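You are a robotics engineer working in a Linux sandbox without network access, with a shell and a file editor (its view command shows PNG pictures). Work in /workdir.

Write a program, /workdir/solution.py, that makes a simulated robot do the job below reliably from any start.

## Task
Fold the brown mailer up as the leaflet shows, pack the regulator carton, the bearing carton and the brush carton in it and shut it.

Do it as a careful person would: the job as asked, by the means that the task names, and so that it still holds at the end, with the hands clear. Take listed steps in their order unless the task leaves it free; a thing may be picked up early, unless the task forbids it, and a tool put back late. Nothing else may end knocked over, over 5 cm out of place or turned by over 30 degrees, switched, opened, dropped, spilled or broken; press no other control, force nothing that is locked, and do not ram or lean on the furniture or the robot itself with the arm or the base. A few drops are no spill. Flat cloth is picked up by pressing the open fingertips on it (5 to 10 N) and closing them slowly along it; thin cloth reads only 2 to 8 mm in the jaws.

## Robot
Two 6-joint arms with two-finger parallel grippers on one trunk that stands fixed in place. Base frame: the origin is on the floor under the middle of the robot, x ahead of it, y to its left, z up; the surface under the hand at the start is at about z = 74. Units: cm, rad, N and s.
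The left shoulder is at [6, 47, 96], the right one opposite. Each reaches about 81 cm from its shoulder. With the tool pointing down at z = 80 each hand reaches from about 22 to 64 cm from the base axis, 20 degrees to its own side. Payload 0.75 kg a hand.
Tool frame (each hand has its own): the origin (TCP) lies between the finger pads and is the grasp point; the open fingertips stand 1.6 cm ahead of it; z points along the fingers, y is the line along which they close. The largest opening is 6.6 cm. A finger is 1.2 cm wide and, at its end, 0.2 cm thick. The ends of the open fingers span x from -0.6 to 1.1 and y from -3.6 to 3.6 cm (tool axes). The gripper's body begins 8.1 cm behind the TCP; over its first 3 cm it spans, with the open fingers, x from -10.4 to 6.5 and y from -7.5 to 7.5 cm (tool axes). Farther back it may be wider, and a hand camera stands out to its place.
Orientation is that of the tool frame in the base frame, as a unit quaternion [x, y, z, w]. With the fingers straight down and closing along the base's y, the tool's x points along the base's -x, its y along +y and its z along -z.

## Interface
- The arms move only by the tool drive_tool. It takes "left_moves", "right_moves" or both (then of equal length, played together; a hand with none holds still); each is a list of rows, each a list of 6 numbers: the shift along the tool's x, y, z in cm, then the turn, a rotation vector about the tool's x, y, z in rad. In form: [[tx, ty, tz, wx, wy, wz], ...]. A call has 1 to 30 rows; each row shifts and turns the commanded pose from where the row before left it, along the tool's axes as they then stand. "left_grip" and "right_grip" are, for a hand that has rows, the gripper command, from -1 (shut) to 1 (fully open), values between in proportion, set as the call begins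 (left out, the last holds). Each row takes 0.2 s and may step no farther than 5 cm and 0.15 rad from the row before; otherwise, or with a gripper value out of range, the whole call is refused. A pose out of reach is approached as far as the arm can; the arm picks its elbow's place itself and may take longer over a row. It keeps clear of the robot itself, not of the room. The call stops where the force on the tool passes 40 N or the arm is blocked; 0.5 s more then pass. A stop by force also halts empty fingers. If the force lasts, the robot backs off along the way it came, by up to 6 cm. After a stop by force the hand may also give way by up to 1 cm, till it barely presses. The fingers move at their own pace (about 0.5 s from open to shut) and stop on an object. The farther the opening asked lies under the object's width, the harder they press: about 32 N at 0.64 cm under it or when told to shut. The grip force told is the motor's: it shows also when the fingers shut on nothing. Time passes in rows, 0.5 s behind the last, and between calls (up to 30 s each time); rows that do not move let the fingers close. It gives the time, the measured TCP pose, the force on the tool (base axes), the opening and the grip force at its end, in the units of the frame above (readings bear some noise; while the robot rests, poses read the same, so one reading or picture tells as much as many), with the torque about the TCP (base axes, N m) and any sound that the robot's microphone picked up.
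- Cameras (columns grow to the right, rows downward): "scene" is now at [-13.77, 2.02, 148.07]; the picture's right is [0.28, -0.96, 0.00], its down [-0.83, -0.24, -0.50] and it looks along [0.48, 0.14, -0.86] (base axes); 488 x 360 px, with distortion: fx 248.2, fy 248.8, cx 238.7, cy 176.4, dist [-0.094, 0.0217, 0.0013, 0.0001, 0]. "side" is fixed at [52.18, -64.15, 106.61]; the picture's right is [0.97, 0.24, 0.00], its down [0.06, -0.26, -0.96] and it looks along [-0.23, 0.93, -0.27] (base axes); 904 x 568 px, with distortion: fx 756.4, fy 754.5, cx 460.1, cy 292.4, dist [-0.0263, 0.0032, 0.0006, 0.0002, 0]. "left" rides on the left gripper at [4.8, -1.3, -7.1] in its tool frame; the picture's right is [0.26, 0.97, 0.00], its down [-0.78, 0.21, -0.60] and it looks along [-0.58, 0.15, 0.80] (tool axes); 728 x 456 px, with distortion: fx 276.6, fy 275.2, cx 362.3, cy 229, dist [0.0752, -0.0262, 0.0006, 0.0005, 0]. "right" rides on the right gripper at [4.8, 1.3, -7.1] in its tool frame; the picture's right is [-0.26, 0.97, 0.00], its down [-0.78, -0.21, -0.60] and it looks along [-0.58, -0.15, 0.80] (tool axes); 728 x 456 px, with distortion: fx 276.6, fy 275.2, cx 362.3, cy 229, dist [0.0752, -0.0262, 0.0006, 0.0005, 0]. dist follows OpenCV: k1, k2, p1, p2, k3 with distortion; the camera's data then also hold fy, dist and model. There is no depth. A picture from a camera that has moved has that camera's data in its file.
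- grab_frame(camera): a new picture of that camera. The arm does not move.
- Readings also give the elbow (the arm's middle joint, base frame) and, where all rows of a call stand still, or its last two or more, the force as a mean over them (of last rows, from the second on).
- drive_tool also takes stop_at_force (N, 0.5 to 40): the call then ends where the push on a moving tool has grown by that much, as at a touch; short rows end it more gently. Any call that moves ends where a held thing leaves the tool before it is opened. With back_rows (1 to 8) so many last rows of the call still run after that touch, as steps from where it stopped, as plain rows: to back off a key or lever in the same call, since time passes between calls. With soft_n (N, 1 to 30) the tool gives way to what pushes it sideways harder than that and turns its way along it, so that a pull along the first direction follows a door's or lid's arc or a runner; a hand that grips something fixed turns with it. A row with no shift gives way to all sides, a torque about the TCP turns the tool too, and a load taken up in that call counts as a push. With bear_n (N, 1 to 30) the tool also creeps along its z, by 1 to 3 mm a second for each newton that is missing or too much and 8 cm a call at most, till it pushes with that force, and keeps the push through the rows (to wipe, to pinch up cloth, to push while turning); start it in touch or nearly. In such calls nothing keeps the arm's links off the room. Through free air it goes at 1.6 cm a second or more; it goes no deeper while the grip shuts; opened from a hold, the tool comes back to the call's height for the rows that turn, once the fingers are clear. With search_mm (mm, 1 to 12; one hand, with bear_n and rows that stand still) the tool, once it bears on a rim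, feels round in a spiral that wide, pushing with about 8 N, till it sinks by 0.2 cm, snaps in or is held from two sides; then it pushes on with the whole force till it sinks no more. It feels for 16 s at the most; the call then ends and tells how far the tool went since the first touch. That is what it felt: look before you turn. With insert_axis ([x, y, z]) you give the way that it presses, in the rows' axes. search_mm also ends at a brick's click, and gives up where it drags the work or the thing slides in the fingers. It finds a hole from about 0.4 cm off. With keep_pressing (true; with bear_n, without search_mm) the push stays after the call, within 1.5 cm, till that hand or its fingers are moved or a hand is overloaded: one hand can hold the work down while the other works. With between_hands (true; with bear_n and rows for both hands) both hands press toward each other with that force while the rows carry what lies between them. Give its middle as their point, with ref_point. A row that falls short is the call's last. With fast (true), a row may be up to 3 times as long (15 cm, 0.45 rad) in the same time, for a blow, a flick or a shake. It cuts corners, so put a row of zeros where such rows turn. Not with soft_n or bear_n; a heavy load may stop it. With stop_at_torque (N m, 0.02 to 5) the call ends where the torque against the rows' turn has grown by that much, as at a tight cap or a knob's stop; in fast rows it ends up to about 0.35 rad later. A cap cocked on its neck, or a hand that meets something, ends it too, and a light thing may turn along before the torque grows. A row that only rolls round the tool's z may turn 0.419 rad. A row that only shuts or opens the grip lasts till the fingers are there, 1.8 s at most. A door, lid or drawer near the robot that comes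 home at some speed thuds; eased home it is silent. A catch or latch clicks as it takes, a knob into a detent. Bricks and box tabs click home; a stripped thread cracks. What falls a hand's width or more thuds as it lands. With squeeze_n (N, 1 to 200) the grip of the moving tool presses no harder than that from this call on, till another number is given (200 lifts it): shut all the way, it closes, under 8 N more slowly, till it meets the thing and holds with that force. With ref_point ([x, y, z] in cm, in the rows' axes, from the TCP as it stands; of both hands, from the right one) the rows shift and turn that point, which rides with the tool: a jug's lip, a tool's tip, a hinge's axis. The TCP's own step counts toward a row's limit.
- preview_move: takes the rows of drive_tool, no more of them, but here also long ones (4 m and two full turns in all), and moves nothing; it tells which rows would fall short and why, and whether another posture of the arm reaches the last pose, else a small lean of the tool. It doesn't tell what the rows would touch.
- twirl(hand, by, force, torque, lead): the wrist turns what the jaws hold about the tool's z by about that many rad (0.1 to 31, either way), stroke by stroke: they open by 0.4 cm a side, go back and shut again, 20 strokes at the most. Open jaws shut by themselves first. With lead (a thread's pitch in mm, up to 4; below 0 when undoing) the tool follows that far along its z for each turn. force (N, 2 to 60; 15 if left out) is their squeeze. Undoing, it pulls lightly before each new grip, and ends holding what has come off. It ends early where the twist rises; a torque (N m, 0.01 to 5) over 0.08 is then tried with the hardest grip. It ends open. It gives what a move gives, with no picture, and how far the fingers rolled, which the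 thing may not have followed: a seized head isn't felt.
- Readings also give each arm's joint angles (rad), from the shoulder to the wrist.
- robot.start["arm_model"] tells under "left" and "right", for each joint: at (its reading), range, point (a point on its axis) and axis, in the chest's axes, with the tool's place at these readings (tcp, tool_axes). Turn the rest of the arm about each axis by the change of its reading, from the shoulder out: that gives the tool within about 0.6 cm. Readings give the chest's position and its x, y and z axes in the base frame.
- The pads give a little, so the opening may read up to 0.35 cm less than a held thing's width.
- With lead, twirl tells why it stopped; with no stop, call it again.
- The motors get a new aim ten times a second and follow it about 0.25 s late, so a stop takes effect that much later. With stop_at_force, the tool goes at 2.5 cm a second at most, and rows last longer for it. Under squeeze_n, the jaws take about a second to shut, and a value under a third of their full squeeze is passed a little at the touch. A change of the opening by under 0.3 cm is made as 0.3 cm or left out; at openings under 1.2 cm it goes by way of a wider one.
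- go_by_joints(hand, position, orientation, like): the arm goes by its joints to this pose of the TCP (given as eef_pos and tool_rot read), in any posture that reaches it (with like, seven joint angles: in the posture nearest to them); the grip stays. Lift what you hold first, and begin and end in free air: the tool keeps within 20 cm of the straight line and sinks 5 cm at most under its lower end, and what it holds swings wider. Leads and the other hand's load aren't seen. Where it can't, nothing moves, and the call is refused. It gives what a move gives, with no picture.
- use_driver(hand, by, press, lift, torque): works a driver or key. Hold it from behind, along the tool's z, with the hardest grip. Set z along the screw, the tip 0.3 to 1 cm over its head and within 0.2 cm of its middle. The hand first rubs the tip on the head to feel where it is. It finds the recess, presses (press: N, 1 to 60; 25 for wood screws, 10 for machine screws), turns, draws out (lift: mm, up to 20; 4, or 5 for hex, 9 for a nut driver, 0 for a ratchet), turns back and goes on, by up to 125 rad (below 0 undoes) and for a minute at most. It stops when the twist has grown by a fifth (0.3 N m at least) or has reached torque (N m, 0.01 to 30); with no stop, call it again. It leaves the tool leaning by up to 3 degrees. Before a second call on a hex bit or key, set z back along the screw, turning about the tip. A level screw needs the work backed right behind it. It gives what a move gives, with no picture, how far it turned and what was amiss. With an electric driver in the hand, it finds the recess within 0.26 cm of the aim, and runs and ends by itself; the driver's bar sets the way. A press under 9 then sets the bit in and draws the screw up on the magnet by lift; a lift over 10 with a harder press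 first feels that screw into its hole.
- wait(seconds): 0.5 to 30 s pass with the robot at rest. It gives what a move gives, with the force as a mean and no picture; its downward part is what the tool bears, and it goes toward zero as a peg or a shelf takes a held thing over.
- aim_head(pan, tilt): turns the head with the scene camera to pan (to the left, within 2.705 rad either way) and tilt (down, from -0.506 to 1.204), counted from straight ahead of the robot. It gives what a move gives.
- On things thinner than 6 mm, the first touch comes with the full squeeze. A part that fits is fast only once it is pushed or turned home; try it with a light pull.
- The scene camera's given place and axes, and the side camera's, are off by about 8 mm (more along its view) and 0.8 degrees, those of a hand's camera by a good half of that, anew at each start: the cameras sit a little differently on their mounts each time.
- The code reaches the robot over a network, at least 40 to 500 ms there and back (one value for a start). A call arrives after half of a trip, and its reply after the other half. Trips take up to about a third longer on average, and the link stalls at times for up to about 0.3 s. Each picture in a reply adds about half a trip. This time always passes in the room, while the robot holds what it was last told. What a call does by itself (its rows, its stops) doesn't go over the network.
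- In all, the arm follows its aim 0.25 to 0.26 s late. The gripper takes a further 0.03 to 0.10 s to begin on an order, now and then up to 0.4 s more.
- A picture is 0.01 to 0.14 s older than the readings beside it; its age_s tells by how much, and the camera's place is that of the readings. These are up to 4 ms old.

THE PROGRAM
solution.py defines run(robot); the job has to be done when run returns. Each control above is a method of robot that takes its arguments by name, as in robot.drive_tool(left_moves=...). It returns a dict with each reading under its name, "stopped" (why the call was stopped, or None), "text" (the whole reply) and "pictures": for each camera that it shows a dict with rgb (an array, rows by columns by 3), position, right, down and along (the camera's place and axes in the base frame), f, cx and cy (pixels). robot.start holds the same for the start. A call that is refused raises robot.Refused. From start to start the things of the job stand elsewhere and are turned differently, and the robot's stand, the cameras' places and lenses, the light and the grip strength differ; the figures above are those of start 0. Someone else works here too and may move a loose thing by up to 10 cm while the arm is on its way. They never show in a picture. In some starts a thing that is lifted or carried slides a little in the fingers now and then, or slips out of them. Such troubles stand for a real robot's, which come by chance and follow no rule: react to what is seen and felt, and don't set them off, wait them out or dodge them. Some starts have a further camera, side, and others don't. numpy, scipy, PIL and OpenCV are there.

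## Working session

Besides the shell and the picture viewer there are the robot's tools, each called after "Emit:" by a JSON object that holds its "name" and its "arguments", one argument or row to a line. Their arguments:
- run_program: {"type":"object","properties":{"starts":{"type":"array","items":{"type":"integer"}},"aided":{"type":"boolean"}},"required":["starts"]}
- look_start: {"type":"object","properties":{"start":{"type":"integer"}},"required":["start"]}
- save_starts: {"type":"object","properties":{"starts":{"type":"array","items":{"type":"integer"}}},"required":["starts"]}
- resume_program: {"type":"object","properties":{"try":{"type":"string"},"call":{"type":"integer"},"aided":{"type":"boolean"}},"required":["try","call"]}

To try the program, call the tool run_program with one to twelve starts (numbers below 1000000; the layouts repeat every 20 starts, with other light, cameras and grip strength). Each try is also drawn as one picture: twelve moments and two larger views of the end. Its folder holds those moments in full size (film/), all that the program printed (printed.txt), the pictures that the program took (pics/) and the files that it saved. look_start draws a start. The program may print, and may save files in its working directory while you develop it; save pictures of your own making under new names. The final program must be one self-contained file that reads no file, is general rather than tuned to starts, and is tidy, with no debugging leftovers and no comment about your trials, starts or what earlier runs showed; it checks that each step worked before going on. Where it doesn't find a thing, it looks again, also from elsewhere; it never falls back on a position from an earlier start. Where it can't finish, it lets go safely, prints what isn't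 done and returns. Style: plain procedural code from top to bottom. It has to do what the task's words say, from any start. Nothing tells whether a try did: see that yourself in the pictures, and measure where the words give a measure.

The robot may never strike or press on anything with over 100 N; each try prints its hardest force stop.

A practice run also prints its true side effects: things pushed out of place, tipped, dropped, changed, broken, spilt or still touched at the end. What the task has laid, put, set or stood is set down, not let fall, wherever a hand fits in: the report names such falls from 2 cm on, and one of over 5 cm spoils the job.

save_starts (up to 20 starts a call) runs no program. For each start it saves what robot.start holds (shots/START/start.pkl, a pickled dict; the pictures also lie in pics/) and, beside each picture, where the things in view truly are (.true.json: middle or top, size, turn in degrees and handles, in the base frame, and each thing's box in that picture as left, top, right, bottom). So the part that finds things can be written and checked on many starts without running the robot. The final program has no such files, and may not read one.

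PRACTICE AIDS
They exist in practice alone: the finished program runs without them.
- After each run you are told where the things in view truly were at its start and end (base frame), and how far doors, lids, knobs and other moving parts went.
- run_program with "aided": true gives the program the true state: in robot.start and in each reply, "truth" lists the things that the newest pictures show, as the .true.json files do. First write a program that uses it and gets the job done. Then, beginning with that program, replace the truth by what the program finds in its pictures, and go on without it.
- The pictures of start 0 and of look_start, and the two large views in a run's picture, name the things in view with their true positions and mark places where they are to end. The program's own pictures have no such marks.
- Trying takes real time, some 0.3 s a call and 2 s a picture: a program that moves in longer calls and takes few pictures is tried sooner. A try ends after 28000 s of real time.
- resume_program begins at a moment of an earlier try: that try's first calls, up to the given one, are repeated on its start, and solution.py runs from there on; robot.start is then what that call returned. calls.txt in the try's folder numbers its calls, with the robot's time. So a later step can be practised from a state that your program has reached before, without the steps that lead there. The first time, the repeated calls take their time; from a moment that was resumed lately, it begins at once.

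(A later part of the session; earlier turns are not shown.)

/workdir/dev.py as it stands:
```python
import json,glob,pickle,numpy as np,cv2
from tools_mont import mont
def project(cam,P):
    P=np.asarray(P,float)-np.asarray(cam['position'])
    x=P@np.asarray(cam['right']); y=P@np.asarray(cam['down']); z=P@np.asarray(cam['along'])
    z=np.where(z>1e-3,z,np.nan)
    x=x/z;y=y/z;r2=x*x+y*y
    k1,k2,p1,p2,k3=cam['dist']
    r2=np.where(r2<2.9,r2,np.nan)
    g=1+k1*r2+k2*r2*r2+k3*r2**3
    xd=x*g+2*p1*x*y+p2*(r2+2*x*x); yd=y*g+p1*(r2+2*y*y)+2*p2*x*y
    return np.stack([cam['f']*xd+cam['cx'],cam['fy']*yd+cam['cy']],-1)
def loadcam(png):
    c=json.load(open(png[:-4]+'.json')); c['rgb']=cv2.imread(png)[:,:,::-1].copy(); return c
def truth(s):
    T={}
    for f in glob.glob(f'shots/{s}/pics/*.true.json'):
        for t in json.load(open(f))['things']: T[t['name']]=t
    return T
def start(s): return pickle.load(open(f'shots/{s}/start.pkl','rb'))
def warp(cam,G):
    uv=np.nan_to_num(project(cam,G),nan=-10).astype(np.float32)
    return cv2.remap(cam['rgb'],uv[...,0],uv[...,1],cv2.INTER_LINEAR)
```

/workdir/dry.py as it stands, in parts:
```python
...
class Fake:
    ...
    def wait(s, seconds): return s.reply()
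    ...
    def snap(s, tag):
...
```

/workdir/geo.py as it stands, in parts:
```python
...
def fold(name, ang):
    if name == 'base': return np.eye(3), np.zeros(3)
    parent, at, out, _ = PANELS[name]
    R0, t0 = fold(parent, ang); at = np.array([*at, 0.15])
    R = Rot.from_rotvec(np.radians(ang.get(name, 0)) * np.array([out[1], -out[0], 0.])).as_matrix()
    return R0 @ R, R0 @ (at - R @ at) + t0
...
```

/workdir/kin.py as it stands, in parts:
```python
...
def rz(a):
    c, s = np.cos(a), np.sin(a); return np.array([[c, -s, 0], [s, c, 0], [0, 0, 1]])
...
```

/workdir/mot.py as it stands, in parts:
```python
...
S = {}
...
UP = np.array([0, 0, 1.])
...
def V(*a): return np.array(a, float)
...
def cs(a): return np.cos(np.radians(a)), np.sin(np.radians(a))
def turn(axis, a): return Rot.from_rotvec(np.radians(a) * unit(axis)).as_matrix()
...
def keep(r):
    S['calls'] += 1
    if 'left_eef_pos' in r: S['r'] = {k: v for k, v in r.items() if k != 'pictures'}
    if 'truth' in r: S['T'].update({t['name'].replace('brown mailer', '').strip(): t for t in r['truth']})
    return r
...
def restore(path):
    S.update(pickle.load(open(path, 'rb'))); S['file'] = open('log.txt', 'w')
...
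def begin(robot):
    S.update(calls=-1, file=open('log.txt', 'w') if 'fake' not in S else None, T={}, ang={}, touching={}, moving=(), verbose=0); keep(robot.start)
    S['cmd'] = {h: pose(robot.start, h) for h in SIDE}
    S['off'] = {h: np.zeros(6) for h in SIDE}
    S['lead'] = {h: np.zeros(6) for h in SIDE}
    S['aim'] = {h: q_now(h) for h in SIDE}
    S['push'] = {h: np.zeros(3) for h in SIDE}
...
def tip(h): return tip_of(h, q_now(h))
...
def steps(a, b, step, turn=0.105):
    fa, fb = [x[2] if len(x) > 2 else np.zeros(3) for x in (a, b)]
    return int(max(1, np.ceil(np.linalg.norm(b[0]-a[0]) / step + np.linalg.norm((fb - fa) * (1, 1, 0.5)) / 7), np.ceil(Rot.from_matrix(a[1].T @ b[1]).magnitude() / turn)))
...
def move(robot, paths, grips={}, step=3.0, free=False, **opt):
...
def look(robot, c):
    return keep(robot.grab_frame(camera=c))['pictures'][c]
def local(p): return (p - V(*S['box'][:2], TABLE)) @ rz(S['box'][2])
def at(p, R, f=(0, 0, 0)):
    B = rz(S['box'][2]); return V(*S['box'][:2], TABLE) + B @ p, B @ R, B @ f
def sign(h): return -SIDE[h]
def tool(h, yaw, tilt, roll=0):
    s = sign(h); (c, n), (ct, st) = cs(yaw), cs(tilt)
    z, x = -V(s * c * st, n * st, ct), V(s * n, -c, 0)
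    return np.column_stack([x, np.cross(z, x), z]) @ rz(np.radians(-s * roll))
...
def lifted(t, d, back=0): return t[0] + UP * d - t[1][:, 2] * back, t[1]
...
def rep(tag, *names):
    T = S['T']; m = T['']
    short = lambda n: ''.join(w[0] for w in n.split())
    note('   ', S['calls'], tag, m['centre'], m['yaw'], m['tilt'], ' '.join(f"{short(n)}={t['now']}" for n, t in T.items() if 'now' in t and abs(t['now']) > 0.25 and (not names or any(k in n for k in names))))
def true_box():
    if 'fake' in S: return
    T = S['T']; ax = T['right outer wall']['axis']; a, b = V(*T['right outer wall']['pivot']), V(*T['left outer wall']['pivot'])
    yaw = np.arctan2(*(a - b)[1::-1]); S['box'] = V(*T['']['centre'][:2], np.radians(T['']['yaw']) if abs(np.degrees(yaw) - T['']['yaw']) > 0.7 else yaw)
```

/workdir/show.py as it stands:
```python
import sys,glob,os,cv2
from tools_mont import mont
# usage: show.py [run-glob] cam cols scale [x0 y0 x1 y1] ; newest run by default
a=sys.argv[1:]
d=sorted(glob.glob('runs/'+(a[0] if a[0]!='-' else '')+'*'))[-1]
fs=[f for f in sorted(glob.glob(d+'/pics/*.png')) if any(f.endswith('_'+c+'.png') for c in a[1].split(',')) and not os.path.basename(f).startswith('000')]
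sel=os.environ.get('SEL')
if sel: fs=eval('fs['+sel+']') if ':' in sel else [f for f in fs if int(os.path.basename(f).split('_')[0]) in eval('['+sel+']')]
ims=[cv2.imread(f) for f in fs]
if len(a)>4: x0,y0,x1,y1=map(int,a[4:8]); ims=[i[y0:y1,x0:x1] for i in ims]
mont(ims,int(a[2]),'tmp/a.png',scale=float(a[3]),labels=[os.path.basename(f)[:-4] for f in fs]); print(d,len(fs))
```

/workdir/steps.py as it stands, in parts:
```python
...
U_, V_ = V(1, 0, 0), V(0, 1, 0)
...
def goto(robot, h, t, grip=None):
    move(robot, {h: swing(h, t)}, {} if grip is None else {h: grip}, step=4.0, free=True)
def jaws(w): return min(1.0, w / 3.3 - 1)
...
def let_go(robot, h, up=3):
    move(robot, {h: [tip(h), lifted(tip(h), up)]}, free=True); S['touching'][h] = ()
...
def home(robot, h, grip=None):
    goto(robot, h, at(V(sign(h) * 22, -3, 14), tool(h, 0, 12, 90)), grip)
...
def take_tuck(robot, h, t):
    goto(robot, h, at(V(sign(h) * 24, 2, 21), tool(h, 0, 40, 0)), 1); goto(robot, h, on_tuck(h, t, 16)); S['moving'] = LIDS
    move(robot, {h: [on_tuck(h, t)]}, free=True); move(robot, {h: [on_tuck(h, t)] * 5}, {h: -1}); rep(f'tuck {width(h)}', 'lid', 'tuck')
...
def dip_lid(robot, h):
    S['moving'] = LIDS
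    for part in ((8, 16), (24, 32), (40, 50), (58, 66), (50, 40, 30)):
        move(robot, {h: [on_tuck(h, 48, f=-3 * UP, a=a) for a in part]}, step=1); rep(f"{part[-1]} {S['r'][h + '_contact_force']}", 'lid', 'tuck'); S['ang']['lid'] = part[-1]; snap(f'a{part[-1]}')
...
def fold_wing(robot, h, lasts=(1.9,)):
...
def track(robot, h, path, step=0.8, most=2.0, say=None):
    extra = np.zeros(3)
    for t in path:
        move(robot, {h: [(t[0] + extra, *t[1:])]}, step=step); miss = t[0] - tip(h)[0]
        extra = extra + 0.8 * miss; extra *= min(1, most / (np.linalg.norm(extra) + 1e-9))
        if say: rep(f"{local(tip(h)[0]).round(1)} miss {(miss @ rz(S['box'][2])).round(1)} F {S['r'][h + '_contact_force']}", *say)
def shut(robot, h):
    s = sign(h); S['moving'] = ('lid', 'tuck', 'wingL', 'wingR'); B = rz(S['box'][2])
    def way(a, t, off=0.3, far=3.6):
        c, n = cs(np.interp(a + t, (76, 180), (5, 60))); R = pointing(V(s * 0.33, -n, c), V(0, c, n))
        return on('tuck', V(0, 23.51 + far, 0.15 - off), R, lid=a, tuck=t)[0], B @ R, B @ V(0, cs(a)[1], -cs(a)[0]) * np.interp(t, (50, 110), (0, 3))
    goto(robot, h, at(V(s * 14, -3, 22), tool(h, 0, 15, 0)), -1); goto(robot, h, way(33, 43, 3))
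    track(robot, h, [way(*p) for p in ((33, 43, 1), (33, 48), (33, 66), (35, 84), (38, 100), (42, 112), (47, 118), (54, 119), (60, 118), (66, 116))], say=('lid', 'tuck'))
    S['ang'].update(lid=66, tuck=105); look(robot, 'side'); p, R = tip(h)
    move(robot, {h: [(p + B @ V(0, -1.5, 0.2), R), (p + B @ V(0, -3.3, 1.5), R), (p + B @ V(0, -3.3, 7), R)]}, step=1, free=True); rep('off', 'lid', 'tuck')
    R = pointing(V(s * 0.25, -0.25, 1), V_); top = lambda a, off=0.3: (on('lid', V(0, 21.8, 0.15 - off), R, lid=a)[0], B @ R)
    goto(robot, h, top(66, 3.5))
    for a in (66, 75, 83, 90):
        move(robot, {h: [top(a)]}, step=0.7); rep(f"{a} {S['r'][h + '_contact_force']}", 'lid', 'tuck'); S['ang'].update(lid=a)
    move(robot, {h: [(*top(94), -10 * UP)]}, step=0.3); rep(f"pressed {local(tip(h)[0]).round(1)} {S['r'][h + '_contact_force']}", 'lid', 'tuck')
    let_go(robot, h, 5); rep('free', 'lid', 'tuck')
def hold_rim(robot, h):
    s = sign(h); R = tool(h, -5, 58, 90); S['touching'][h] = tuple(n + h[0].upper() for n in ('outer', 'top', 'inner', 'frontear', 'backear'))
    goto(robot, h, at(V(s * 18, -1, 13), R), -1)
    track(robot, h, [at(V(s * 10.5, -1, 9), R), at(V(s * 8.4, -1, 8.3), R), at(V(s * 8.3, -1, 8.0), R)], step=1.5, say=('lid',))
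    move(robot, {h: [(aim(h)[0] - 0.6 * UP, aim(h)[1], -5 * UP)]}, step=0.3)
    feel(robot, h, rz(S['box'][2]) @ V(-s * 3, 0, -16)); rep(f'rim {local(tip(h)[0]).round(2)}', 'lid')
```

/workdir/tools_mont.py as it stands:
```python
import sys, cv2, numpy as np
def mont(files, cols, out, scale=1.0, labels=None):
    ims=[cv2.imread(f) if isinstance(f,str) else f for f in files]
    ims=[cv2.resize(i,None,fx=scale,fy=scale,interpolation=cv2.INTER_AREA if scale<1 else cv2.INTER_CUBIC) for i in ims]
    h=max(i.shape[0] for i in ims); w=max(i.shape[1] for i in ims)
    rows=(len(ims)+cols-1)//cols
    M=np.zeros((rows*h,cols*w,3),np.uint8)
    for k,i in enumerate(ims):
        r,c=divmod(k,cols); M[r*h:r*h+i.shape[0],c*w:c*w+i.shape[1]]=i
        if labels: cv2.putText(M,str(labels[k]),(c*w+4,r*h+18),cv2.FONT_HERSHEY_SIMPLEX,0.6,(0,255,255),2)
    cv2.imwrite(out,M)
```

Emit:
{"name": "resume_program", "arguments": {
  "try": "runs/041_start10",
  "call": 263,
  "aided": true
}}

```text
start 10: the program ran to its end; ended at 627 s after 39 calls; force stops 0; side effects: none; picture: runs/043_start10/film.png
truly, at the start (base frame, cm): brown mailer middle [35.5, 1.3, 74.1], turned -93.0 degrees; regulator carton middle [36.8, -30.8, 75.0], turned 1.0 degrees; brown mailer inside top [35.9, 1.3, 74.3], turned -93.0 degrees; bearing carton middle [62.8, -21.8, 74.8], turned 87.0 degrees; brush carton middle [48.1, -28.0, 74.8], turned 67.0 degrees; brown mailer front wall middle [26.4, 1.7, 74.1], turned to -0.0 degrees (shut 90.0, open 0.0); brown mailer back wall middle [44.6, 0.9, 74.1], turned to -0.0 degrees (shut 90.0, open 0.0); brown mailer right outer wall middle [34.9, -10.9, 74.1], turned to -0.0 degrees (shut 90.0, open 0.0); brown mailer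 left outer wall middle [36.0, 13.6, 74.1], turned to -0.0 degrees (shut 90.0, open 0.0); large heat sink middle [39.2, -43.3, 75.4], turned -84.0 degrees; brown mailer right front ear middle [26.0, -9.3, 74.1], turned to -0.0 degrees (shut 90.0, open 0.0); brown mailer right back ear middle [43.9, -10.1, 74.1], turned to 0.0 degrees (shut 90.0, open 0.0); brown mailer left front ear middle [27.0, 12.7, 74.1], turned to -0.0 degrees (shut 90.0, open 0.0); lead frame middle [49.9, -44.6, 74.4], turned -98.0 degrees; brown mailer left back ear middle [44.9, 11.9, 74.1], turned to 0.0 degrees (shut 90.0, open 0.0); brown mailer right wall top middle [34.8, -14.7, 74.1], turned to 0.0 degrees (shut 90.0, open 0.0)
truly, at the end (base frame, cm): brown mailer middle [38.5, 6.2, 74.1], turned -80.0 degrees; regulator carton middle [36.8, -30.8, 75.0], turned 1.0 degrees; brown mailer inside top [38.9, 6.3, 74.3], turned -80.0 degrees; bearing carton middle [62.8, -21.8, 74.8], turned 87.0 degrees; brush carton middle [48.1, -28.0, 74.8], turned 67.0 degrees; brown mailer right lid wing middle [41.6, -1.6, 85.5], turned to 79.4 degrees (shut 90.0, open 0.0); brown mailer right wall top middle [39.9, -2.2, 81.1], turned to 81.5 degrees (shut 90.0, open 0.0); brown mailer left lid wing middle [38.9, 14.0, 85.5], turned to 90.9 degrees (shut 90.0, open 0.0); brown mailer left wall top middle [37.1, 14.6, 81.1], turned to 79.3 degrees (shut 90.0, open 0.0); brown mailer right outer wall middle [40.0, -2.5, 77.6], turned to 89.6 degrees (shut 90.0, open 0.0); brown mailer right inner wall middle [39.9, -1.8, 77.8], turned to 97.8 degrees (shut 90.0, open 0.0); brown mailer left outer wall middle [37.1, 14.9, 77.6], turned to 89.7 degrees (shut 90.0, open 0.0); brown mailer left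 inner wall middle [37.2, 14.2, 77.8], turned to 100.0 degrees (shut 90.0, open 0.0); brown mailer left back ear middle [40.3, 15.1, 77.5], turned to 89.5 degrees (shut 90.0, open 0.0); brown mailer tuck flap middle [38.0, 6.1, 92.5], turned to 53.7 degrees (shut 90.0, open 0.0); brown mailer lid middle [42.6, 6.9, 86.3], turned to 18.8 degrees (shut 90.0, open 0.0)
truly, parts that move: brown mailer front wall turns from 90 (shut) to 0 (open) degrees: -0 at the start, -0 to 89.9 on the way, 89.7 at the end; brown mailer back wall turns from 90 (shut) to 0 (open) degrees: -0 at the start, -0 to 91.1 on the way, 88.9 at the end; brown mailer right outer wall turns from 90 (shut) to 0 (open) degrees: -0 at the start, -0 to 89.7 on the way, 89.6 at the end; brown mailer left outer wall turns from 90 (shut) to 0 (open) degrees: -0 at the start, -0 to 90.3 on the way, 89.7 at the end; brown mailer right front ear turns from 90 (shut) to 0 (open) degrees: -0 at the start, -0 to -0 on the way, -0 at the end; brown mailer right back ear turns from 90 (shut) to 0 (open) degrees: 0 at the start, 0 to 0 on the way, 0 at the end; brown mailer left front ear turns from 90 (shut) to 0 (open) degrees: -0 at the start, -0 to 90 on the way, 89.5 at the end; brown mailer left back ear turns from 90 (shut) to 0 (open) degrees: 0 at the start, 0 to 90 on the way, 89.5 at the end
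```

```bash
cd /workdir && cut -c1-170 runs/043_start10/log.txt && python show.py - side 2 1.6 250 100 600 420
```

```text
    264 16 [3.8, 4.2, -0.3] [38.3, 7.1, 74.2] -88.0 0 llw=91.1 l=14.6 tf=48.8 rlw=89.9
    265 32 [0.9, 2.1, 3.9] [38.2, 7.1, 74.2] -88.0 0 llw=91.1 l=31.2 tf=48.4 rlw=89.9
    266 50 [1.1, 2.2, 3.6] [38.2, 7.1, 74.2] -88.0 0 llw=91.1 l=49.5 tf=47.6 rlw=89.9
    267 66 [-2.2, -3.8, 5.0] [38.3, 7.2, 74.2] -88.0 0 llw=91.1 l=65.9 tf=47.4 rlw=89.9
    268 30 [-1.4, -1.1, -1.5] [38.4, 7.3, 74.3] -88.0 1 llw=91.0 l=35.8 tf=42.6 rlw=89.9
    269 left tuck [38.4, 7.3, 74.1] -88.0 0 llw=91.0 l=35.8 tf=42.6 rlw=89.8
    272 [-10.4  -0.8   9. ] miss [-0.1 -0.2  0. ] F [-1.8, 0.8, 2.2] [38.4, 7.3, 74.1] -88.0 0 llw=91.0 l=33.3 rlw=89.8
    273 [-8.3 -1.   8.3] miss [-0.1 -0.  -0. ] F [-1.6, 1.3, 2.9] [38.4, 7.3, 74.1] -88.0 0 llw=91.0 l=33.3 rlw=89.8
    274 [-8.3 -0.9  8. ] miss [ 0.  -0.1 -0. ] F [-1.3, 1.2, 1.1] [38.4, 7.3, 74.1] -88.0 0 llw=91.0 l=33.3 rlw=89.8
    276 rim [-8.29 -0.68  7.92] [38.4, 7.3, 74.1] -88.0 0 llw=91.0 l=33.2 rlw=89.8
MARK bs 276 t 579.9
    279 [ 0.2 -3.3 17.2] miss [-0.2 -0.3  0.9] F [5.1, 7.2, 1.3] [38.4, 7.3, 74.1] -88.0 0 llw=91.0 l=33.2 tf=42.6 rlw=89.8
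    280 [-0.  -3.8 17.1] miss [ 0. -0. -0.] F [4.8, 8.4, 0.3] [38.4, 7.3, 74.1] -88.0 0 llw=91.0 l=33.2 tf=42.6 rlw=89.8
    281 [ 0.2 -4.  16. ] miss [-0.2  0.1 -0.1] F [3.3, 6.3, -0.6] [38.4, 7.2, 74.1] -88.0 0 llw=91.0 l=35.6 tf=53.3 rlw=89.8
    282 [ 0.  -3.9 14.4] miss [-0.  -0.   0.1] F [0.0, 6.3, 0.2] [38.4, 7.2, 74.1] -88.0 0 llw=91.0 l=39.2 tf=72.2 rlw=89.8
    283 [ 0.  -3.7 13.6] miss [-0.  -0.  -0.4] F [-2.1, 0.9, 2.7] [38.4, 7.2, 74.1] -88.0 0 llw=91.0 l=40.7 tf=84.9 rlw=89.8
    284 [ 0.  -3.6 12.4] miss [-0.   0.1 -0.3] F [-3.8, -1.8, 4.6] [38.4, 7.2, 74.1] -88.0 0 llw=91.0 l=46.8 tf=99.7 rlw=89.8
    285 [-0.  -3.5 11.2] miss [ 0.  -0.  -0.1] F [-2.5, -1.0, 3.8] [38.4, 7.2, 74.1] -87.0 0 llw=91.0 l=47.4 tf=109.9 rlw=89.8
    286 [-0.  -3.7 10.1] miss [ 0.  -0.2 -0.2] F [-1.6, 0.8, 2.0] [38.4, 7.2, 74.1] -87.0 0 llw=91.0 l=44.0 tf=113.8 rlw=89.8
    287 [ 0.3 -3.8  9. ] miss [-0.3 -0.4 -0. ] F [0.1, 0.7, 1.8] [38.4, 7.2, 74.1] -87.0 0 llw=91.0 l=32.8 tf=73.1 rlw=89.8
    288 [ 0.2 -3.8  8.2] miss [-0.2 -0.7 -0.3] F [-0.3, -4.1, 1.8] [38.4, 7.2, 74.1] -87.0 0 llw=91.0 l=32.7 tf=61.2 rlw=89.8
    290 off [38.4, 7.2, 74.1] -87.0 0 llw=91.0 l=32.7 tf=61.2 rlw=89.8
    292 66 [1.4, 4.3, 0.4] [38.4, 7.2, 74.1] -87.0 0 llw=91.0 l=14.2 tf=56.6 rlw=89.8
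    293 75 [0.3, 0.6, 1.3] [38.4, 7.2, 74.1] -87.0 0 llw=91.0 l=16.9 tf=56.6 rlw=89.8
    294 83 [0.0, 0.6, 2.1] [38.4, 7.2, 74.1] -87.0 0 llw=91.0 l=18.9 tf=62.1 rlw=89.8
    295 90 [-1.2, 1.0, 2.9] [38.4, 7.2, 74.1] -87.0 0 llw=91.0 l=19.0 tf=72.6 rlw=89.8
    296 pressed [ 0.4 -3.9  5.5] [-1.2, -0.3, 6.4] [38.4, 7.2, 74.1] -87.0 0 llw=91.0 l=22.4 tf=85.4 rlw=89.8
    297 free [38.4, 7.2, 74.1] -87.0 0 llw=91.0 l=20.2 tf=56.1 rlw=89.8
    302 end [38.5, 6.2, 74.1] -80.0 0 fw=89.7 bw=88.9 row=89.6 low=89.7 rfe=89.5 rbe=89.5 lfe=89.5 lbe=89.5 rwt=81.5 llw=90.9 l=18.8 tf=53.7 lwt=79.3 liw=100.0 rlw=79.4 r
runs/043_start10 2
```

View /workdir/tmp/a.png

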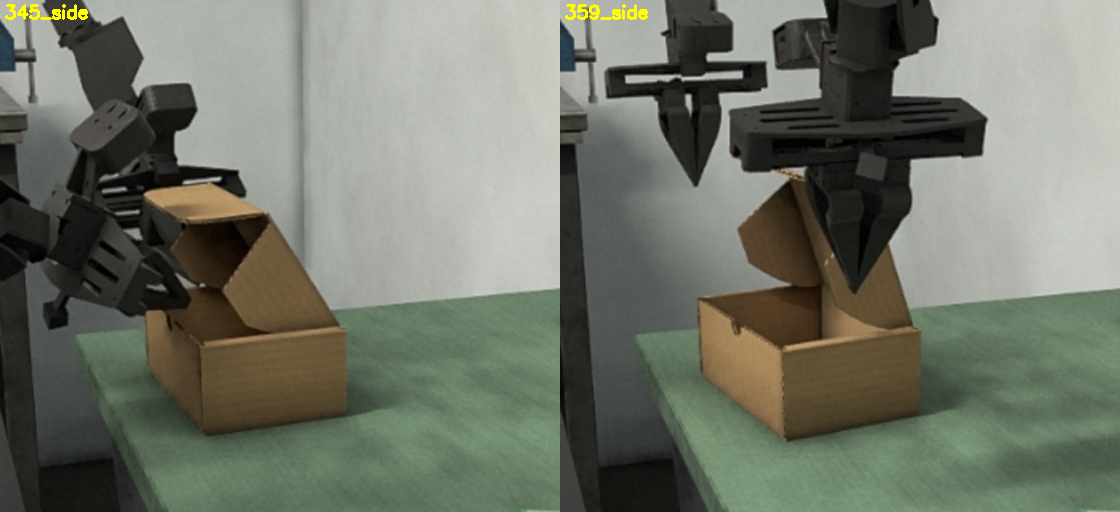

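```bash
cd /workdir && python - <<'E'
s=open('/workdir/steps.py').read()
a=s.index("def shut(robot, h):"); b=s.index("def hold_rim")
s=s[:a]+'''def shut(robot, h):
    s = sign(h); S['moving'] = ('lid', 'tuck', 'wingL', 'wingR'); w = 4.0; far = 3.4
    spot = lambda n, v, a, t, off=0.15: (lambda M, d: M @ V(0, v, -off) + d)(*fold(n, dict(back=90, lid=a, tuck=t)))
    fork = lambda lean: turn(U_, lean) @ tool(h, 0, 18, 90) @ rz(np.pi)
    def way(a, t, off=0.15):
        c, n = cs(t); front = spot('tuck', 23.51 + far, a, t, off)
        d = spot('lid', 23.51 - np.sqrt(w ** 2 - (far * n) ** 2) + far * c, a, t) - front
        lean = max(0, np.degrees(np.arctan2(d[2], d[1])))
        return at(front + V(0, *cs(lean)) * w / 2, fork(lean))
    goto(robot, h, at(V(s * 14, -3, 22), fork(0)), jaws(w)); goto(robot, h, way(33, 43, 3))
    track(robot, h, [way(*p) for p in ((33, 43, 1), (33, 48), (33, 66), (35, 84), (38, 100), (42, 110), (47, 116), (54, 117), (62, 116), (70, 113))], say=('lid', 'tuck'))
    S['ang'].update(lid=70, tuck=113); snap('c70'); look(robot, 'side'); S['ang'].update(tuck=105)
    top = lambda a, lean, w, f=0: at(spot('lid', 20.0, a, 0) - V(0, *cs(lean)) * w / 2, fork(lean), -UP * f)
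    move(robot, {h: [top(70, 12, 4)]}, step=0.7); rep('up', 'lid', 'tuck')
    move(robot, {h: [top(72, 0, 6.6)]}, {h: 1}, step=0.7); rep('open', 'lid', 'tuck')
    for a in (80, 87, 92):
        move(robot, {h: [top(a, 0, 6.6, 3)]}, step=0.5); rep(f"{a} {S['r'][h + '_contact_force']}", 'lid', 'tuck'); S['ang'].update(lid=a)
    move(robot, {h: [top(94, 0, 6.6, 12)]}, step=0.3); rep(f"pressed {local(tip(h)[0]).round(1)} {S['r'][h + '_contact_force']}", 'lid', 'tuck')
    let_go(robot, h, 5); rep('free', 'lid', 'tuck')
'''+s[b:]
open('/workdir/steps.py','w').write(s)
E
cat > solution.py <<'E'
import sys; sys.path.insert(0,'/workdir')
from steps import *
def run(robot):
    begin(robot)
    if 'fake' in S:
        S['box']=V(38.5,7.2,np.radians(-90)); S['ang']=dict(front=90,back=89,frontearL=90,frontearR=90,backearL=90,backearR=90,outerR=90,topR=90,innerR=90,outerL=90,topL=90,innerL=90,wingL=90,wingR=90,lid=33,tuck=43); home(robot,'right'); home(robot,'left'); goto(robot,'right',at(V(24,2,21),tool('right',0,40,0))); hold_rim(robot,'left')
    else: restore('/workdir/runs/043_start10/mark_bs.pkl'); true_box()
    shut(robot,'right'); move(robot,{'left':[tip('left'),lifted(tip('left'),1,6)]}); home(robot,'right'); home(robot,'left'); keep(robot.wait(seconds=10)); look(robot,'side'); rep('end')
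E
python dry.py 10 c70
```

```text
   call 1 None {'hands': 0.4}
   call 2 None {'hands': 0.7}
   call 6 None {'lf:wingL': 0.2}
   call 7 None {'lf:wingL': 0.1}
   call 8 None {'lf:wingL': 0.1}
   call 9 None {'lf:wingL': 0.1}
   call 11 None {'r:reach': 0.5}
   call 12 None {'r:reach': 0.8}
[('run', 8), ('shut', 278), ('track', 265)] right cannot reach [35.4  7.2 82.4] [ 0.5   0.31 -0.81] [ 1.19888691  0.73919216  1.3280898  -0.63617662  0.64622398  3.11146534]
time 41 calls 20
```

```bash
cd /workdir && sed -i "s/tool(h, 0, 18, 90) @ rz(np.pi)/tool(h, 0, 20, 90)/" steps.py && python dry.py 10 c70 && sed -i "s/R = tool(h, -5, 58, 90); S\['touching'\]/R = tool(h, -5, 60, 0); S['touching']/" steps.py && python dry.py 10 c70
```

```text
   call 1 None {'hands': 0.4}
   call 2 None {'hands': 0.7}
   call 6 None {'lf:wingL': 0.2}
   call 7 None {'lf:wingL': 0.1}
   call 8 None {'lf:wingL': 0.1}
   call 9 None {'lf:wingL': 0.1}
   call 21 None {'rf:front': 0.3}
   snap c70 {'lf:frontearL': 0.9, 'lf:outerL': 0.0, 'lf:topL': 0.0, 'lf:innerL': 0.2, 'lf:wingL': 0.1, 'rf:front': 0.3, 'rf:lid': -0.1, 'rf:tuck': 0.2}
   call 23 None {'rf:front': 0.6}
time 57 calls 34
   call 1 None {'hands': 0.4}
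   call 2 None {'hands': 0.7}
   call 6 None {'lf:wingL': 0.4}
   call 7 None {'lf:wingL': 0.3}
   call 8 None {'lf:wingL': 0.3}
   call 9 None {'lf:wingL': 0.3}
   call 21 None {'rf:front': 0.3}
   snap c70 {'lf:frontearL': 0.9, 'lf:outerL': 0.1, 'lf:topL': 0.0, 'lf:innerL': 0.1, 'lf:wingL': 0.3, 'rf:front': 0.3, 'rf:lid': -0.1, 'rf:tuck': 0.2}
   call 23 None {'rf:front': 0.6}
time 62 calls 34
```

```bash
cd /workdir && sed -i "s/R = tool(h, -5, 60, 0); S\['touching'\]/R = tool(h, -5, 58, 90); S['touching']/" steps.py
```

```text
(no output)
```

Emit:
{"name": "resume_program", "arguments": {
  "try": "runs/043_start10",
  "call": 276,
  "aided": true
}}

```text
start 10: the program ran to its end; ended at 622 s after 25 calls; force stops 0; side effects: none; picture: runs/044_start10/film.png
truly, at the start (base frame, cm): brown mailer middle [35.5, 1.3, 74.1], turned -93.0 degrees; regulator carton middle [36.8, -30.8, 75.0], turned 1.0 degrees; brown mailer inside top [35.9, 1.3, 74.3], turned -93.0 degrees; bearing carton middle [62.8, -21.8, 74.8], turned 87.0 degrees; brush carton middle [48.1, -28.0, 74.8], turned 67.0 degrees; brown mailer front wall middle [26.4, 1.7, 74.1], turned to -0.0 degrees (shut 90.0, open 0.0); brown mailer back wall middle [44.6, 0.9, 74.1], turned to -0.0 degrees (shut 90.0, open 0.0); brown mailer right outer wall middle [34.9, -10.9, 74.1], turned to -0.0 degrees (shut 90.0, open 0.0); brown mailer left outer wall middle [36.0, 13.6, 74.1], turned to -0.0 degrees (shut 90.0, open 0.0); large heat sink middle [39.2, -43.3, 75.4], turned -84.0 degrees; brown mailer right front ear middle [26.0, -9.3, 74.1], turned to -0.0 degrees (shut 90.0, open 0.0); brown mailer right back ear middle [43.9, -10.1, 74.1], turned to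 0.0 degrees (shut 90.0, open 0.0); brown mailer left front ear middle [27.0, 12.7, 74.1], turned to -0.0 degrees (shut 90.0, open 0.0); lead frame middle [49.9, -44.6, 74.4], turned -98.0 degrees; brown mailer left back ear middle [44.9, 11.9, 74.1], turned to 0.0 degrees (shut 90.0, open 0.0); brown mailer right wall top middle [34.8, -14.7, 74.1], turned to 0.0 degrees (shut 90.0, open 0.0)
truly, at the end (base frame, cm): brown mailer middle [38.4, 7.2, 74.1], turned -87.0 degrees; regulator carton middle [36.8, -30.8, 75.0], turned 1.0 degrees; bearing carton middle [62.8, -21.8, 74.8], turned 87.0 degrees; brush carton middle [48.1, -28.0, 74.8], turned 67.0 degrees; brown mailer left wall top middle [38.1, 15.7, 81.1], turned to 79.3 degrees (shut 90.0, open 0.0); brown mailer right wall top middle [38.8, -1.3, 81.1], turned to 81.5 degrees (shut 90.0, open 0.0); brown mailer left outer wall middle [38.0, 16.0, 77.6], turned to 89.7 degrees (shut 90.0, open 0.0); brown mailer right outer wall middle [38.8, -1.6, 77.6], turned to 89.7 degrees (shut 90.0, open 0.0); brown mailer left inner wall middle [38.1, 15.3, 77.8], turned to 100.0 degrees (shut 90.0, open 0.0); brown mailer right inner wall middle [38.8, -0.9, 77.8], turned to 97.8 degrees (shut 90.0, open 0.0); brown mailer right lid wing middle [38.9, -0.5, 78.3], turned to 89.8 degrees (shut 90.0, open 0.0); brown mailer left lid wing middle [38.3, 14.9, 78.3], turned to 91.0 degrees (shut 90.0, open 0.0); brown mailer lid middle [38.5, 7.2, 80.8], turned to 91.5 degrees (shut 90.0, open 0.0); brown mailer front wall middle [32.8, 7.0, 77.6], turned to 89.4 degrees (shut 90.0, open 0.0); brown mailer tuck flap middle [33.1, 7.0, 77.5], turned to 88.1 degrees (shut 90.0, open 0.0); brown mailer back wall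 middle [44.0, 7.5, 77.6], turned to 90.9 degrees (shut 90.0, open 0.0)
truly, parts that move: brown mailer front wall turns from 90 (shut) to 0 (open) degrees: -0 at the start, -0 to 89.9 on the way, 89.4 at the end; brown mailer back wall turns from 90 (shut) to 0 (open) degrees: -0 at the start, -0 to 91.1 on the way, 90.9 at the end; brown mailer right outer wall turns from 90 (shut) to 0 (open) degrees: -0 at the start, -0 to 89.7 on the way, 89.7 at the end; brown mailer left outer wall turns from 90 (shut) to 0 (open) degrees: -0 at the start, -0 to 90.3 on the way, 89.7 at the end; brown mailer right front ear turns from 90 (shut) to 0 (open) degrees: -0 at the start, -0 to -0 on the way, -0 at the end; brown mailer right back ear turns from 90 (shut) to 0 (open) degrees: 0 at the start, 0 to 0 on the way, 0 at the end; brown mailer left front ear turns from 90 (shut) to 0 (open) degrees: -0 at the start, -0 to 90 on the way, 89.5 at the end; brown mailer left back ear turns from 90 (shut) to 0 (open) degrees: 0 at the start, 0 to 90 on the way, 90 at the end
```

```bash
cd /workdir && cut -c1-170 runs/044_start10/log.txt && python show.py - side 2 1.6 250 100 600 420
```

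```text
    279 [ 0.1 -1.2 17.1] miss [-0.1 -0.1  1.1] F [6.4, 9.3, 0.0] [38.4, 7.2, 74.1] -88.0 0 llw=91.0 l=33.2 tf=42.6 rlw=89.8
    280 [-0.  -1.7 17. ] miss [0.  0.  0.1] F [6.1, 9.1, -0.1] [38.4, 7.2, 74.1] -88.0 0 llw=91.0 l=33.4 tf=42.9 rlw=89.8
    281 [-0.1 -2.1 16.2] miss [ 0.1  0.4 -0.2] F [3.5, 7.6, 1.5] [38.4, 7.2, 74.1] -88.0 0 llw=91.0 l=35.2 tf=51.3 rlw=89.8
    282 [-0.2 -2.  14.8] miss [ 0.2  0.3 -0.1] F [3.4, 6.7, 1.4] [38.4, 7.2, 74.1] -88.0 0 llw=91.0 l=37.7 tf=72.2 rlw=89.8
    283 [-0.2 -1.9 13.6] miss [ 0.2  0.3 -0.1] F [2.5, 6.4, 2.3] [38.4, 7.2, 74.1] -88.0 0 llw=91.0 l=41.5 tf=88.9 rlw=89.8
    284 [-0.2 -1.9 12.6] miss [ 0.2  0.4 -0.1] F [1.0, 5.2, 2.6] [38.4, 7.2, 74.1] -88.0 0 llw=91.0 l=46.0 tf=98.1 rlw=89.8
    285 [-0.2 -1.9 11.8] miss [ 0.2  0.2 -0.2] F [1.3, 5.3, 2.4] [38.4, 7.2, 74.1] -88.0 0 llw=91.0 l=50.3 tf=106.4 rlw=89.8
    286 [-0.2 -2.3 10.5] miss [0.2 0.2 0.2] F [0.2, 6.4, 1.2] [38.4, 7.2, 74.1] -88.0 0 llw=91.0 l=59.0 tf=109.5 rlw=89.8
    287 [-0.2 -2.8  9.8] miss [ 0.2  0.2 -0.2] F [0.4, 7.1, 1.4] [38.4, 7.2, 74.1] -88.0 0 llw=91.0 l=64.5 tf=107.8 rlw=89.8
    288 [-0.1 -3.1  8.6] miss [ 0.1  0.  -0.1] F [-0.6, 5.8, -0.6] [38.4, 7.2, 74.1] -87.0 0 llw=91.0 l=72.2 tf=107.6 rlw=89.8
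    290 up [38.4, 7.2, 74.1] -87.0 0 llw=91.0 l=66.7 tf=104.1 rlw=89.8
    291 open [38.4, 7.2, 74.1] -87.0 0 llw=91.0 l=66.4 tf=104.4 rlw=89.8
    292 80 [1.0, 1.0, 3.7] [38.4, 7.2, 74.1] -87.0 0 llw=91.0 l=79.1 tf=98.7 rlw=89.8
    293 87 [0.6, 1.8, 3.7] [38.4, 7.2, 74.1] -87.0 0 llw=91.0 l=87.4 tf=92.2 rlw=89.8
    294 92 [1.2, 1.0, 4.9] [38.4, 7.2, 74.1] -87.0 0 llw=91.0 l=91.5 tf=88.1 rlw=89.8
    295 pressed [ 0.1 -5.   6.8] [-3.6, -5.5, 16.9] [38.4, 7.2, 74.1] -87.0 0 llw=91.0 l=91.5 tf=88.1 rlw=89.8
    296 free [38.4, 7.2, 74.1] -87.0 0 llw=91.0 l=91.5 tf=88.1 rlw=89.8
    301 end [38.4, 7.2, 74.1] -87.0 0 fw=89.4 bw=90.9 row=89.7 low=89.7 rfe=89.5 rbe=89.5 lfe=89.5 lbe=90.0 rwt=81.5 llw=91.0 l=91.5 tf=88.1 lwt=79.3 liw=100.0 rlw=89.8 r
runs/044_start10 2
```

View /workdir/tmp/a.png

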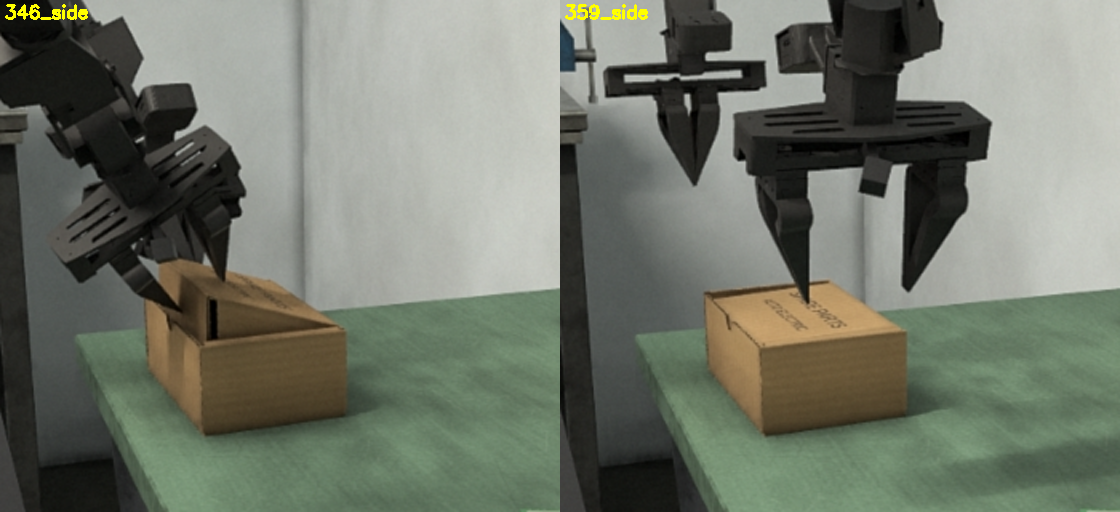

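```bash
cd /workdir
cat tmp/top.py; cat vis0.py; cat tmp/b2.py; python - <<'E'
from dev import *
for s in range(20):
    T=truth(s); m=T['brown mailer']; st=start(s)
    print(s, m['centre'][:2], m['yaw'], [(n[:3],T[n]['centre'][:2],T[n]['yaw']) for n in T if n.endswith('carton') and 'goal' not in n], 'side' in st['pictures'], np.round(st['head pan, tilt'],2))
E
```

```text
import sys; sys.path.insert(0,'/workdir')
from dev import *
from geo import *
from kin import rz
ims=[]
k=3.6
for s in range(20):
    cam=loadcam(f'shots/{s}/pics/000_scene.png'); T=truth(s)
    xs=np.arange(80,5,-1/k); ys=np.arange(55,-40,-1/k)
    G=np.stack([*np.meshgrid(xs,ys,indexing='ij'),np.full((len(xs),len(ys)),74.)],-1)
    im=warp(cam,G)[:,:,::-1].copy()
    im=np.clip(im*1.3,0,255).astype(np.uint8)
    px=lambda P:np.c_[(55-P[:,1])*k,(80-P[:,0])*k].round().astype(np.int32)
    m=T['brown mailer']; B=rz(np.radians(m['yaw']))
    for n in PANELS: cv2.polylines(im,[px(corners(n,{})@B.T+m['centre'])],True,(0,255,255))
    for n,t in T.items():
        if 'mailer' in n or 'centre' not in t or 'size' not in t: continue
        a,b=t['size'][:2]; P=np.array([[a,b,0],[a,-b,0],[-a,-b,0],[-a,b,0]])/2
        cv2.polylines(im,[px(P@rz(np.radians(t['yaw'])).T+t['centre'])],True,(0,0,255) if 'carton' in n else (255,0,255))
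    cv2.line(im,(0,int((80-17.7)*k)),(999,int((80-17.7)*k)),(255,255,255))
    for x in range(20,80,10):
        for y in range(-30,55,10): cv2.circle(im,(int((55-y)*k),int((80-x)*k)),2 if y==0 else 1,(255,255,255),-1)
    cv2.putText(im,str(s),(5,20),0,0.7,(0,0,255),2); ims.append(im)
cv2.imwrite('tmp/a.png',np.vstack([np.hstack(ims[i:i+5]) for i in range(0,20,5)]))
import numpy as np, cv2
from scipy.spatial.transform import Rotation as Rot
from scipy.optimize import least_squares
from scipy.ndimage import map_coordinates
from dev import project
HALF=np.array([(0,29.75),(5.0,29.75),(5.9,29.57),(6.65,29.08),(7.12,28.3),(7.3,27.4),(7.3,23.55),(7.72,23.5),(7.72,22.7),(13.7,20.65),(13.7,17.6),(12.6,15.9),(11.2,14.4),(9.5,13.25),(7.9,12.7),
 (8.5,12.3),(11.4,12.05),(13.85,10.7),(13.85,6.2),(13.6,5.85),(15.75,5.75),(15.8,5.4),(23.2,5.1),(23.2,3.95),(23.45,3.8),(23.45,2.1),(23.2,1.95),(23.2,0),
 (23.2,-1.95),(23.45,-2.1),(23.45,-3.8),(23.2,-3.95),(23.2,-5.1),(15.8,-5.4),(15.75,-5.75),(13.6,-5.85),(13.85,-6.2),(13.85,-10.7),(11.4,-12.05),(8.5,-12.3),(8.5,-12.55),(1.05,-12.55),(0.75,-11.8),(0,-11.5)])
def outline(H):
    return np.vstack([H,H[-2:0:-1]*[-1,1]])
def cardness(rgb):
    f=cv2.GaussianBlur(rgb.astype(np.float32),(0,0),0.7)
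    r,g,b=f[...,0],f[...,1],f[...,2]
    return r-g, f.max(-1)
def moved(cam,x):
    R=Rot.from_rotvec(x[3:6]).as_matrix(); c=dict(cam)
    c['position']=np.asarray(cam['position'])+x[:3]
    for k in ('right','down','along'): c[k]=R@cam[k]
    return c
def samples(H,step=0.5):
    O=outline(H); out=[]
    for i in range(len(O)):
        a,b=O[i],O[(i+1)%len(O)]; L=np.linalg.norm(b-a)
        if L<0.8: continue
        n=int(L/step)
        for t in (np.arange(n)+0.5)/n: out.append((i,t))
    return np.array([o[0] for o in out]),np.array([o[1] for o in out])
def pts(H,idx,t):
    O=outline(H); a,b=O[idx],O[(idx+1)%len(O)]; d=b-a; d/=np.linalg.norm(d,axis=1)[:,None]
    return a+(b-a)*t[:,None], np.stack([-d[:,1],d[:,0]],1)
def world(P,m,z):
    c,s=np.cos(m[2]),np.sin(m[2])
    return np.stack([m[0]+c*P[:,0]-s*P[:,1],m[1]+s*P[:,0]+c*P[:,1],np.broadcast_to(z,len(P))],1)
def match(cam,m,H,idx,t,rng,C,V):
    P,N=pts(H,idx,t); W=world(P,m,74.3); W2=world(P+0.1*N,m,74.3)
    facing=((np.asarray(cam['position'])-W)*(W2-W)).sum(1)>0
    uv=project(cam,W); n=project(cam,W2)-uv
    T=project(cam,world(P+0.1*np.stack([N[:,1],-N[:,0]],1),m,74.3))-uv; T/=np.linalg.norm(T,axis=1)[:,None]
    n=n-T*(n*T).sum(1)[:,None]; n/=np.linalg.norm(n,axis=1)[:,None]
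    s=np.arange(-rng-3,rng+3.1,0.5)
    X=np.nan_to_num(uv[:,None]+n[:,None]*s[None,:,None],nan=-99)
    c=map_coordinates(C,[X[...,1],X[...,0]],order=1,cval=np.nan); v=map_coordinates(V,[X[...,1],X[...,0]],order=1,cval=np.nan)
    g=c[:,4:-8]-c[:,8:-4]
    ok=(c[:,:-12]>8)&(c[:,12:]<-4)
    g=np.where(ok,g,0); g=np.nan_to_num(g); j=g.argmax(1); i=np.arange(len(j)); good=(g[i,j]>6)&(j>0)&(j<g.shape[1]-1)
    j=np.clip(j,1,g.shape[1]-2); den=g[i,j-1]-2*g[i,j]+g[i,j+1]; off=np.where(den<0,0.5*(g[i,j-1]-g[i,j+1])/np.minimum(den,-1e-6),0)
    q=uv+n*(s[6:-6][j]+0.5*off)[:,None]
    return good,q,n,np.where(facing,74.15,74.3)
def fit(cam,m,H):
    idx,t=samples(H); C,V=cardness(cam['rgb']); x=np.zeros(6)
    for rng in (25,20,12,6,3,3):
        good,q,n,z=match(moved(cam,x),m,H,idx,t,rng,C,V)
        W=world(pts(H,idx,t)[0],m,z)[good]
        f=lambda x:np.concatenate([np.nan_to_num(((project(moved(cam,x),W)-q[good])*n[good]).sum(1)),x[:3]/2,x[3:]/0.1])
        x=least_squares(f,x,loss='soft_l1',f_scale=rng/6,x_scale=[1,1,1,.03,.03,.03]).x
    return x,(idx[good],t[good],q[good],n[good],z[good]),np.median(np.abs(f(x)))
import sys; sys.path.insert(0,'/workdir')
from dev import *
from kin import *
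from vis0 import *
np.set_printoptions(linewidth=200,suppress=True)
data=pickle.load(open('tmp/cal.pkl','rb')); H=np.load('tmp/H.npy')
for s in (10,15):
  for h in SIDE:
    D=[d for d in data if d[0]==s and d[1]==h]
    X=[fit(d[2],d[3],H)[0] for d in D]
    for name,ng in (('offsets',0),('+sag',1)):
        A=[];b=[]
        for d,x in zip(D,X):
            q,p,R=d[7:10]; c=np.asarray(d[2]['position']); tip=p+1.6*R[:,2]
            J=jac(h,q,tip); e,w,_,_=fk(h,q,True)
            sk=lambda v:np.array([[0,-v[2],v[1]],[v[2],0,-v[0]],[-v[1],v[0],0]])
            M=np.block([[R,-sk(tip-c)@R],[np.zeros((3,3)),R]])
            B=np.zeros((6,3)); B[:2,:2]=np.eye(2); B[:3,2]=np.cross([0,0,1],tip-[*d[3][:2],0]); B[5,2]=1
            g=jac(h,q,w)[2]*1.0+jac(h,q,w+R[:,2]*10)[2]*1.0
            Jg=J[:,[1,2,4]]*(-g[[1,2,4]]/80)*ng
            W=np.array([1,1,1,20,20,20])[:,None]/0.08
            A.append(W*np.hstack([J,M,B,Jg])); b.append(W[:,0]*np.concatenate([x[:3]+np.cross(x[3:],tip-c),x[3:]]))
        pri=1/np.array([.01,.02,.02,.04,.04,.06,.3,.3,.3,.008,.008,.008,.05,.05,.005,.02,.02,.02])
        A=np.vstack(A+[np.diag(pri)]); b=np.concatenate(b+[np.zeros(len(pri))])
        z=np.linalg.lstsq(A,b,rcond=None)[0]; r=((A@z-b)[:-len(pri)].reshape(-1,6)/W.T)
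        print(s,h,name,'dq',np.degrees(z[:6]).round(1),'cam',z[6:9].round(2),np.degrees(z[9:12]).round(1),z[12:15].round(3),np.degrees(z[15:]).round(1),'rms',r[:,:3].std(0).round(2),np.degrees(r[:,3:].std(0)).round(2))
        if s==10 and h=='right' and ng: print(np.hstack([r[:,:3],np.degrees(r[:,3:])]).round(2))
0 [28.9, 13.6] -48.0 [('reg', [49.3, -6.3], 87.0), ('bea', [58.9, 16.7], 136.0), ('bru', [57.7, 5.0], -144.0)] True [0.28 1.04]
1 [26.4, 20.6] -35.0 [('reg', [51.1, 1.4], -86.0), ('bea', [33.4, -9.2], -171.0), ('bru', [57.8, 17.3], -51.0)] True [0.07 1.06]
2 [38.8, 20.9] -12.0 [('reg', [47.6, -6.7], 156.0), ('bea', [64.0, 9.5], 22.0), ('bru', [56.7, 1.9], -107.0)] True [-0.01  0.94]
3 [32.4, 7.3] -48.0 [('reg', [37.9, -12.2], 140.0), ('bea', [55.8, -2.6], -137.0), ('bru', [64.7, 9.8], -62.0)] True [-0.07  0.85]
4 [34.0, 11.1] -37.0 [('reg', [57.8, -4.1], 32.0), ('bea', [66.3, 16.4], 69.0), ('bru', [62.5, 7.0], 99.0)] True [0.03 1.05]
5 [26.2, 22.2] -41.0 [('reg', [42.6, -5.6], 65.0), ('bea', [51.6, 10.5], 58.0), ('bru', [59.7, 5.3], 2.0)] True [-0.07  0.85]
6 [28.7, 21.4] -6.0 [('reg', [42.4, -8.0], -32.0), ('bea', [47.5, -0.1], 67.0), ('bru', [53.7, 6.3], -97.0)] True [0.34 0.9 ]
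7 [36.2, 25.0] -10.0 [('reg', [49.5, -8.2], -120.0), ('bea', [51.2, 5.7], 133.0), ('bru', [61.4, 5.6], -12.0)] True [-0.08  0.77]
8 [30.1, 12.0] -27.0 [('reg', [43.0, -17.7], 162.0), ('bea', [53.7, 15.2], -130.0), ('bru', [62.2, 5.5], -119.0)] True [0.27 0.85]
9 [28.5, -2.8] -62.0 [('reg', [33.6, -33.3], -137.0), ('bea', [44.4, -33.5], -116.0), ('bru', [52.9, -19.5], -96.0)] True [-0.52  1.1 ]
10 [35.5, 1.3] -93.0 [('reg', [36.8, -30.8], 1.0), ('bea', [62.8, -21.8], 87.0), ('bru', [48.1, -28.0], 67.0)] True [-0.16  0.75]
11 [30.3, 10.2] -29.0 [('reg', [43.8, -11.4], 117.0), ('bea', [57.2, -2.3], 34.0), ('bru', [55.5, 11.1], -56.0)] True [0.41 0.81]
12 [30.2, 13.9] -21.0 [('reg', [49.3, -6.3], -71.0), ('bea', [35.0, -4.6], 22.0), ('bru', [64.0, 12.6], 7.0)] True [0.03 0.85]
13 [34.0, 4.8] -72.0 [('reg', [30.6, -29.8], 89.0), ('bea', [46.7, -29.9], -8.0), ('bru', [51.0, -14.5], -154.0)] True [-0.18  0.81]
14 [29.9, 6.6] -29.0 [('reg', [43.9, -19.8], 152.0), ('bea', [59.4, 9.5], 98.0), ('bru', [61.0, -8.4], -44.0)] True [-0.02  1.07]
15 [31.1, 2.8] -92.0 [('reg', [24.9, -29.9], 90.0), ('bea', [40.4, -29.4], -38.0), ('bru', [50.4, -17.2], 179.0)] True [-0.04  1.14]
16 [28.6, 14.0] -39.0 [('reg', [41.3, -14.3], 127.0), ('bea', [55.4, 17.5], 67.0), ('bru', [59.9, -2.5], 12.0)] True [0.2  1.06]
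17 [27.7, 19.4] -67.0 [('reg', [49.1, -7.1], 27.0), ('bea', [65.1, 17.7], -55.0), ('bru', [50.8, 7.5], -35.0)] True [-0.05  1.08]
18 [27.2, 19.8] -73.0 [('reg', [44.6, -12.5], 12.0), ('bea', [50.0, 5.7], -58.0), ('bru', [57.9, 14.6], 150.0)] True [0.19 0.94]
19 [33.3, 5.9] -35.0 [('reg', [65.9, -15.4], -49.0), ('bea', [50.4, -21.6], 83.0), ('bru', [57.6, -10.2], -60.0)] True [-0.06  0.99]
```

```bash
cd /workdir && python tmp/top.py
```

```text
(no output)
```

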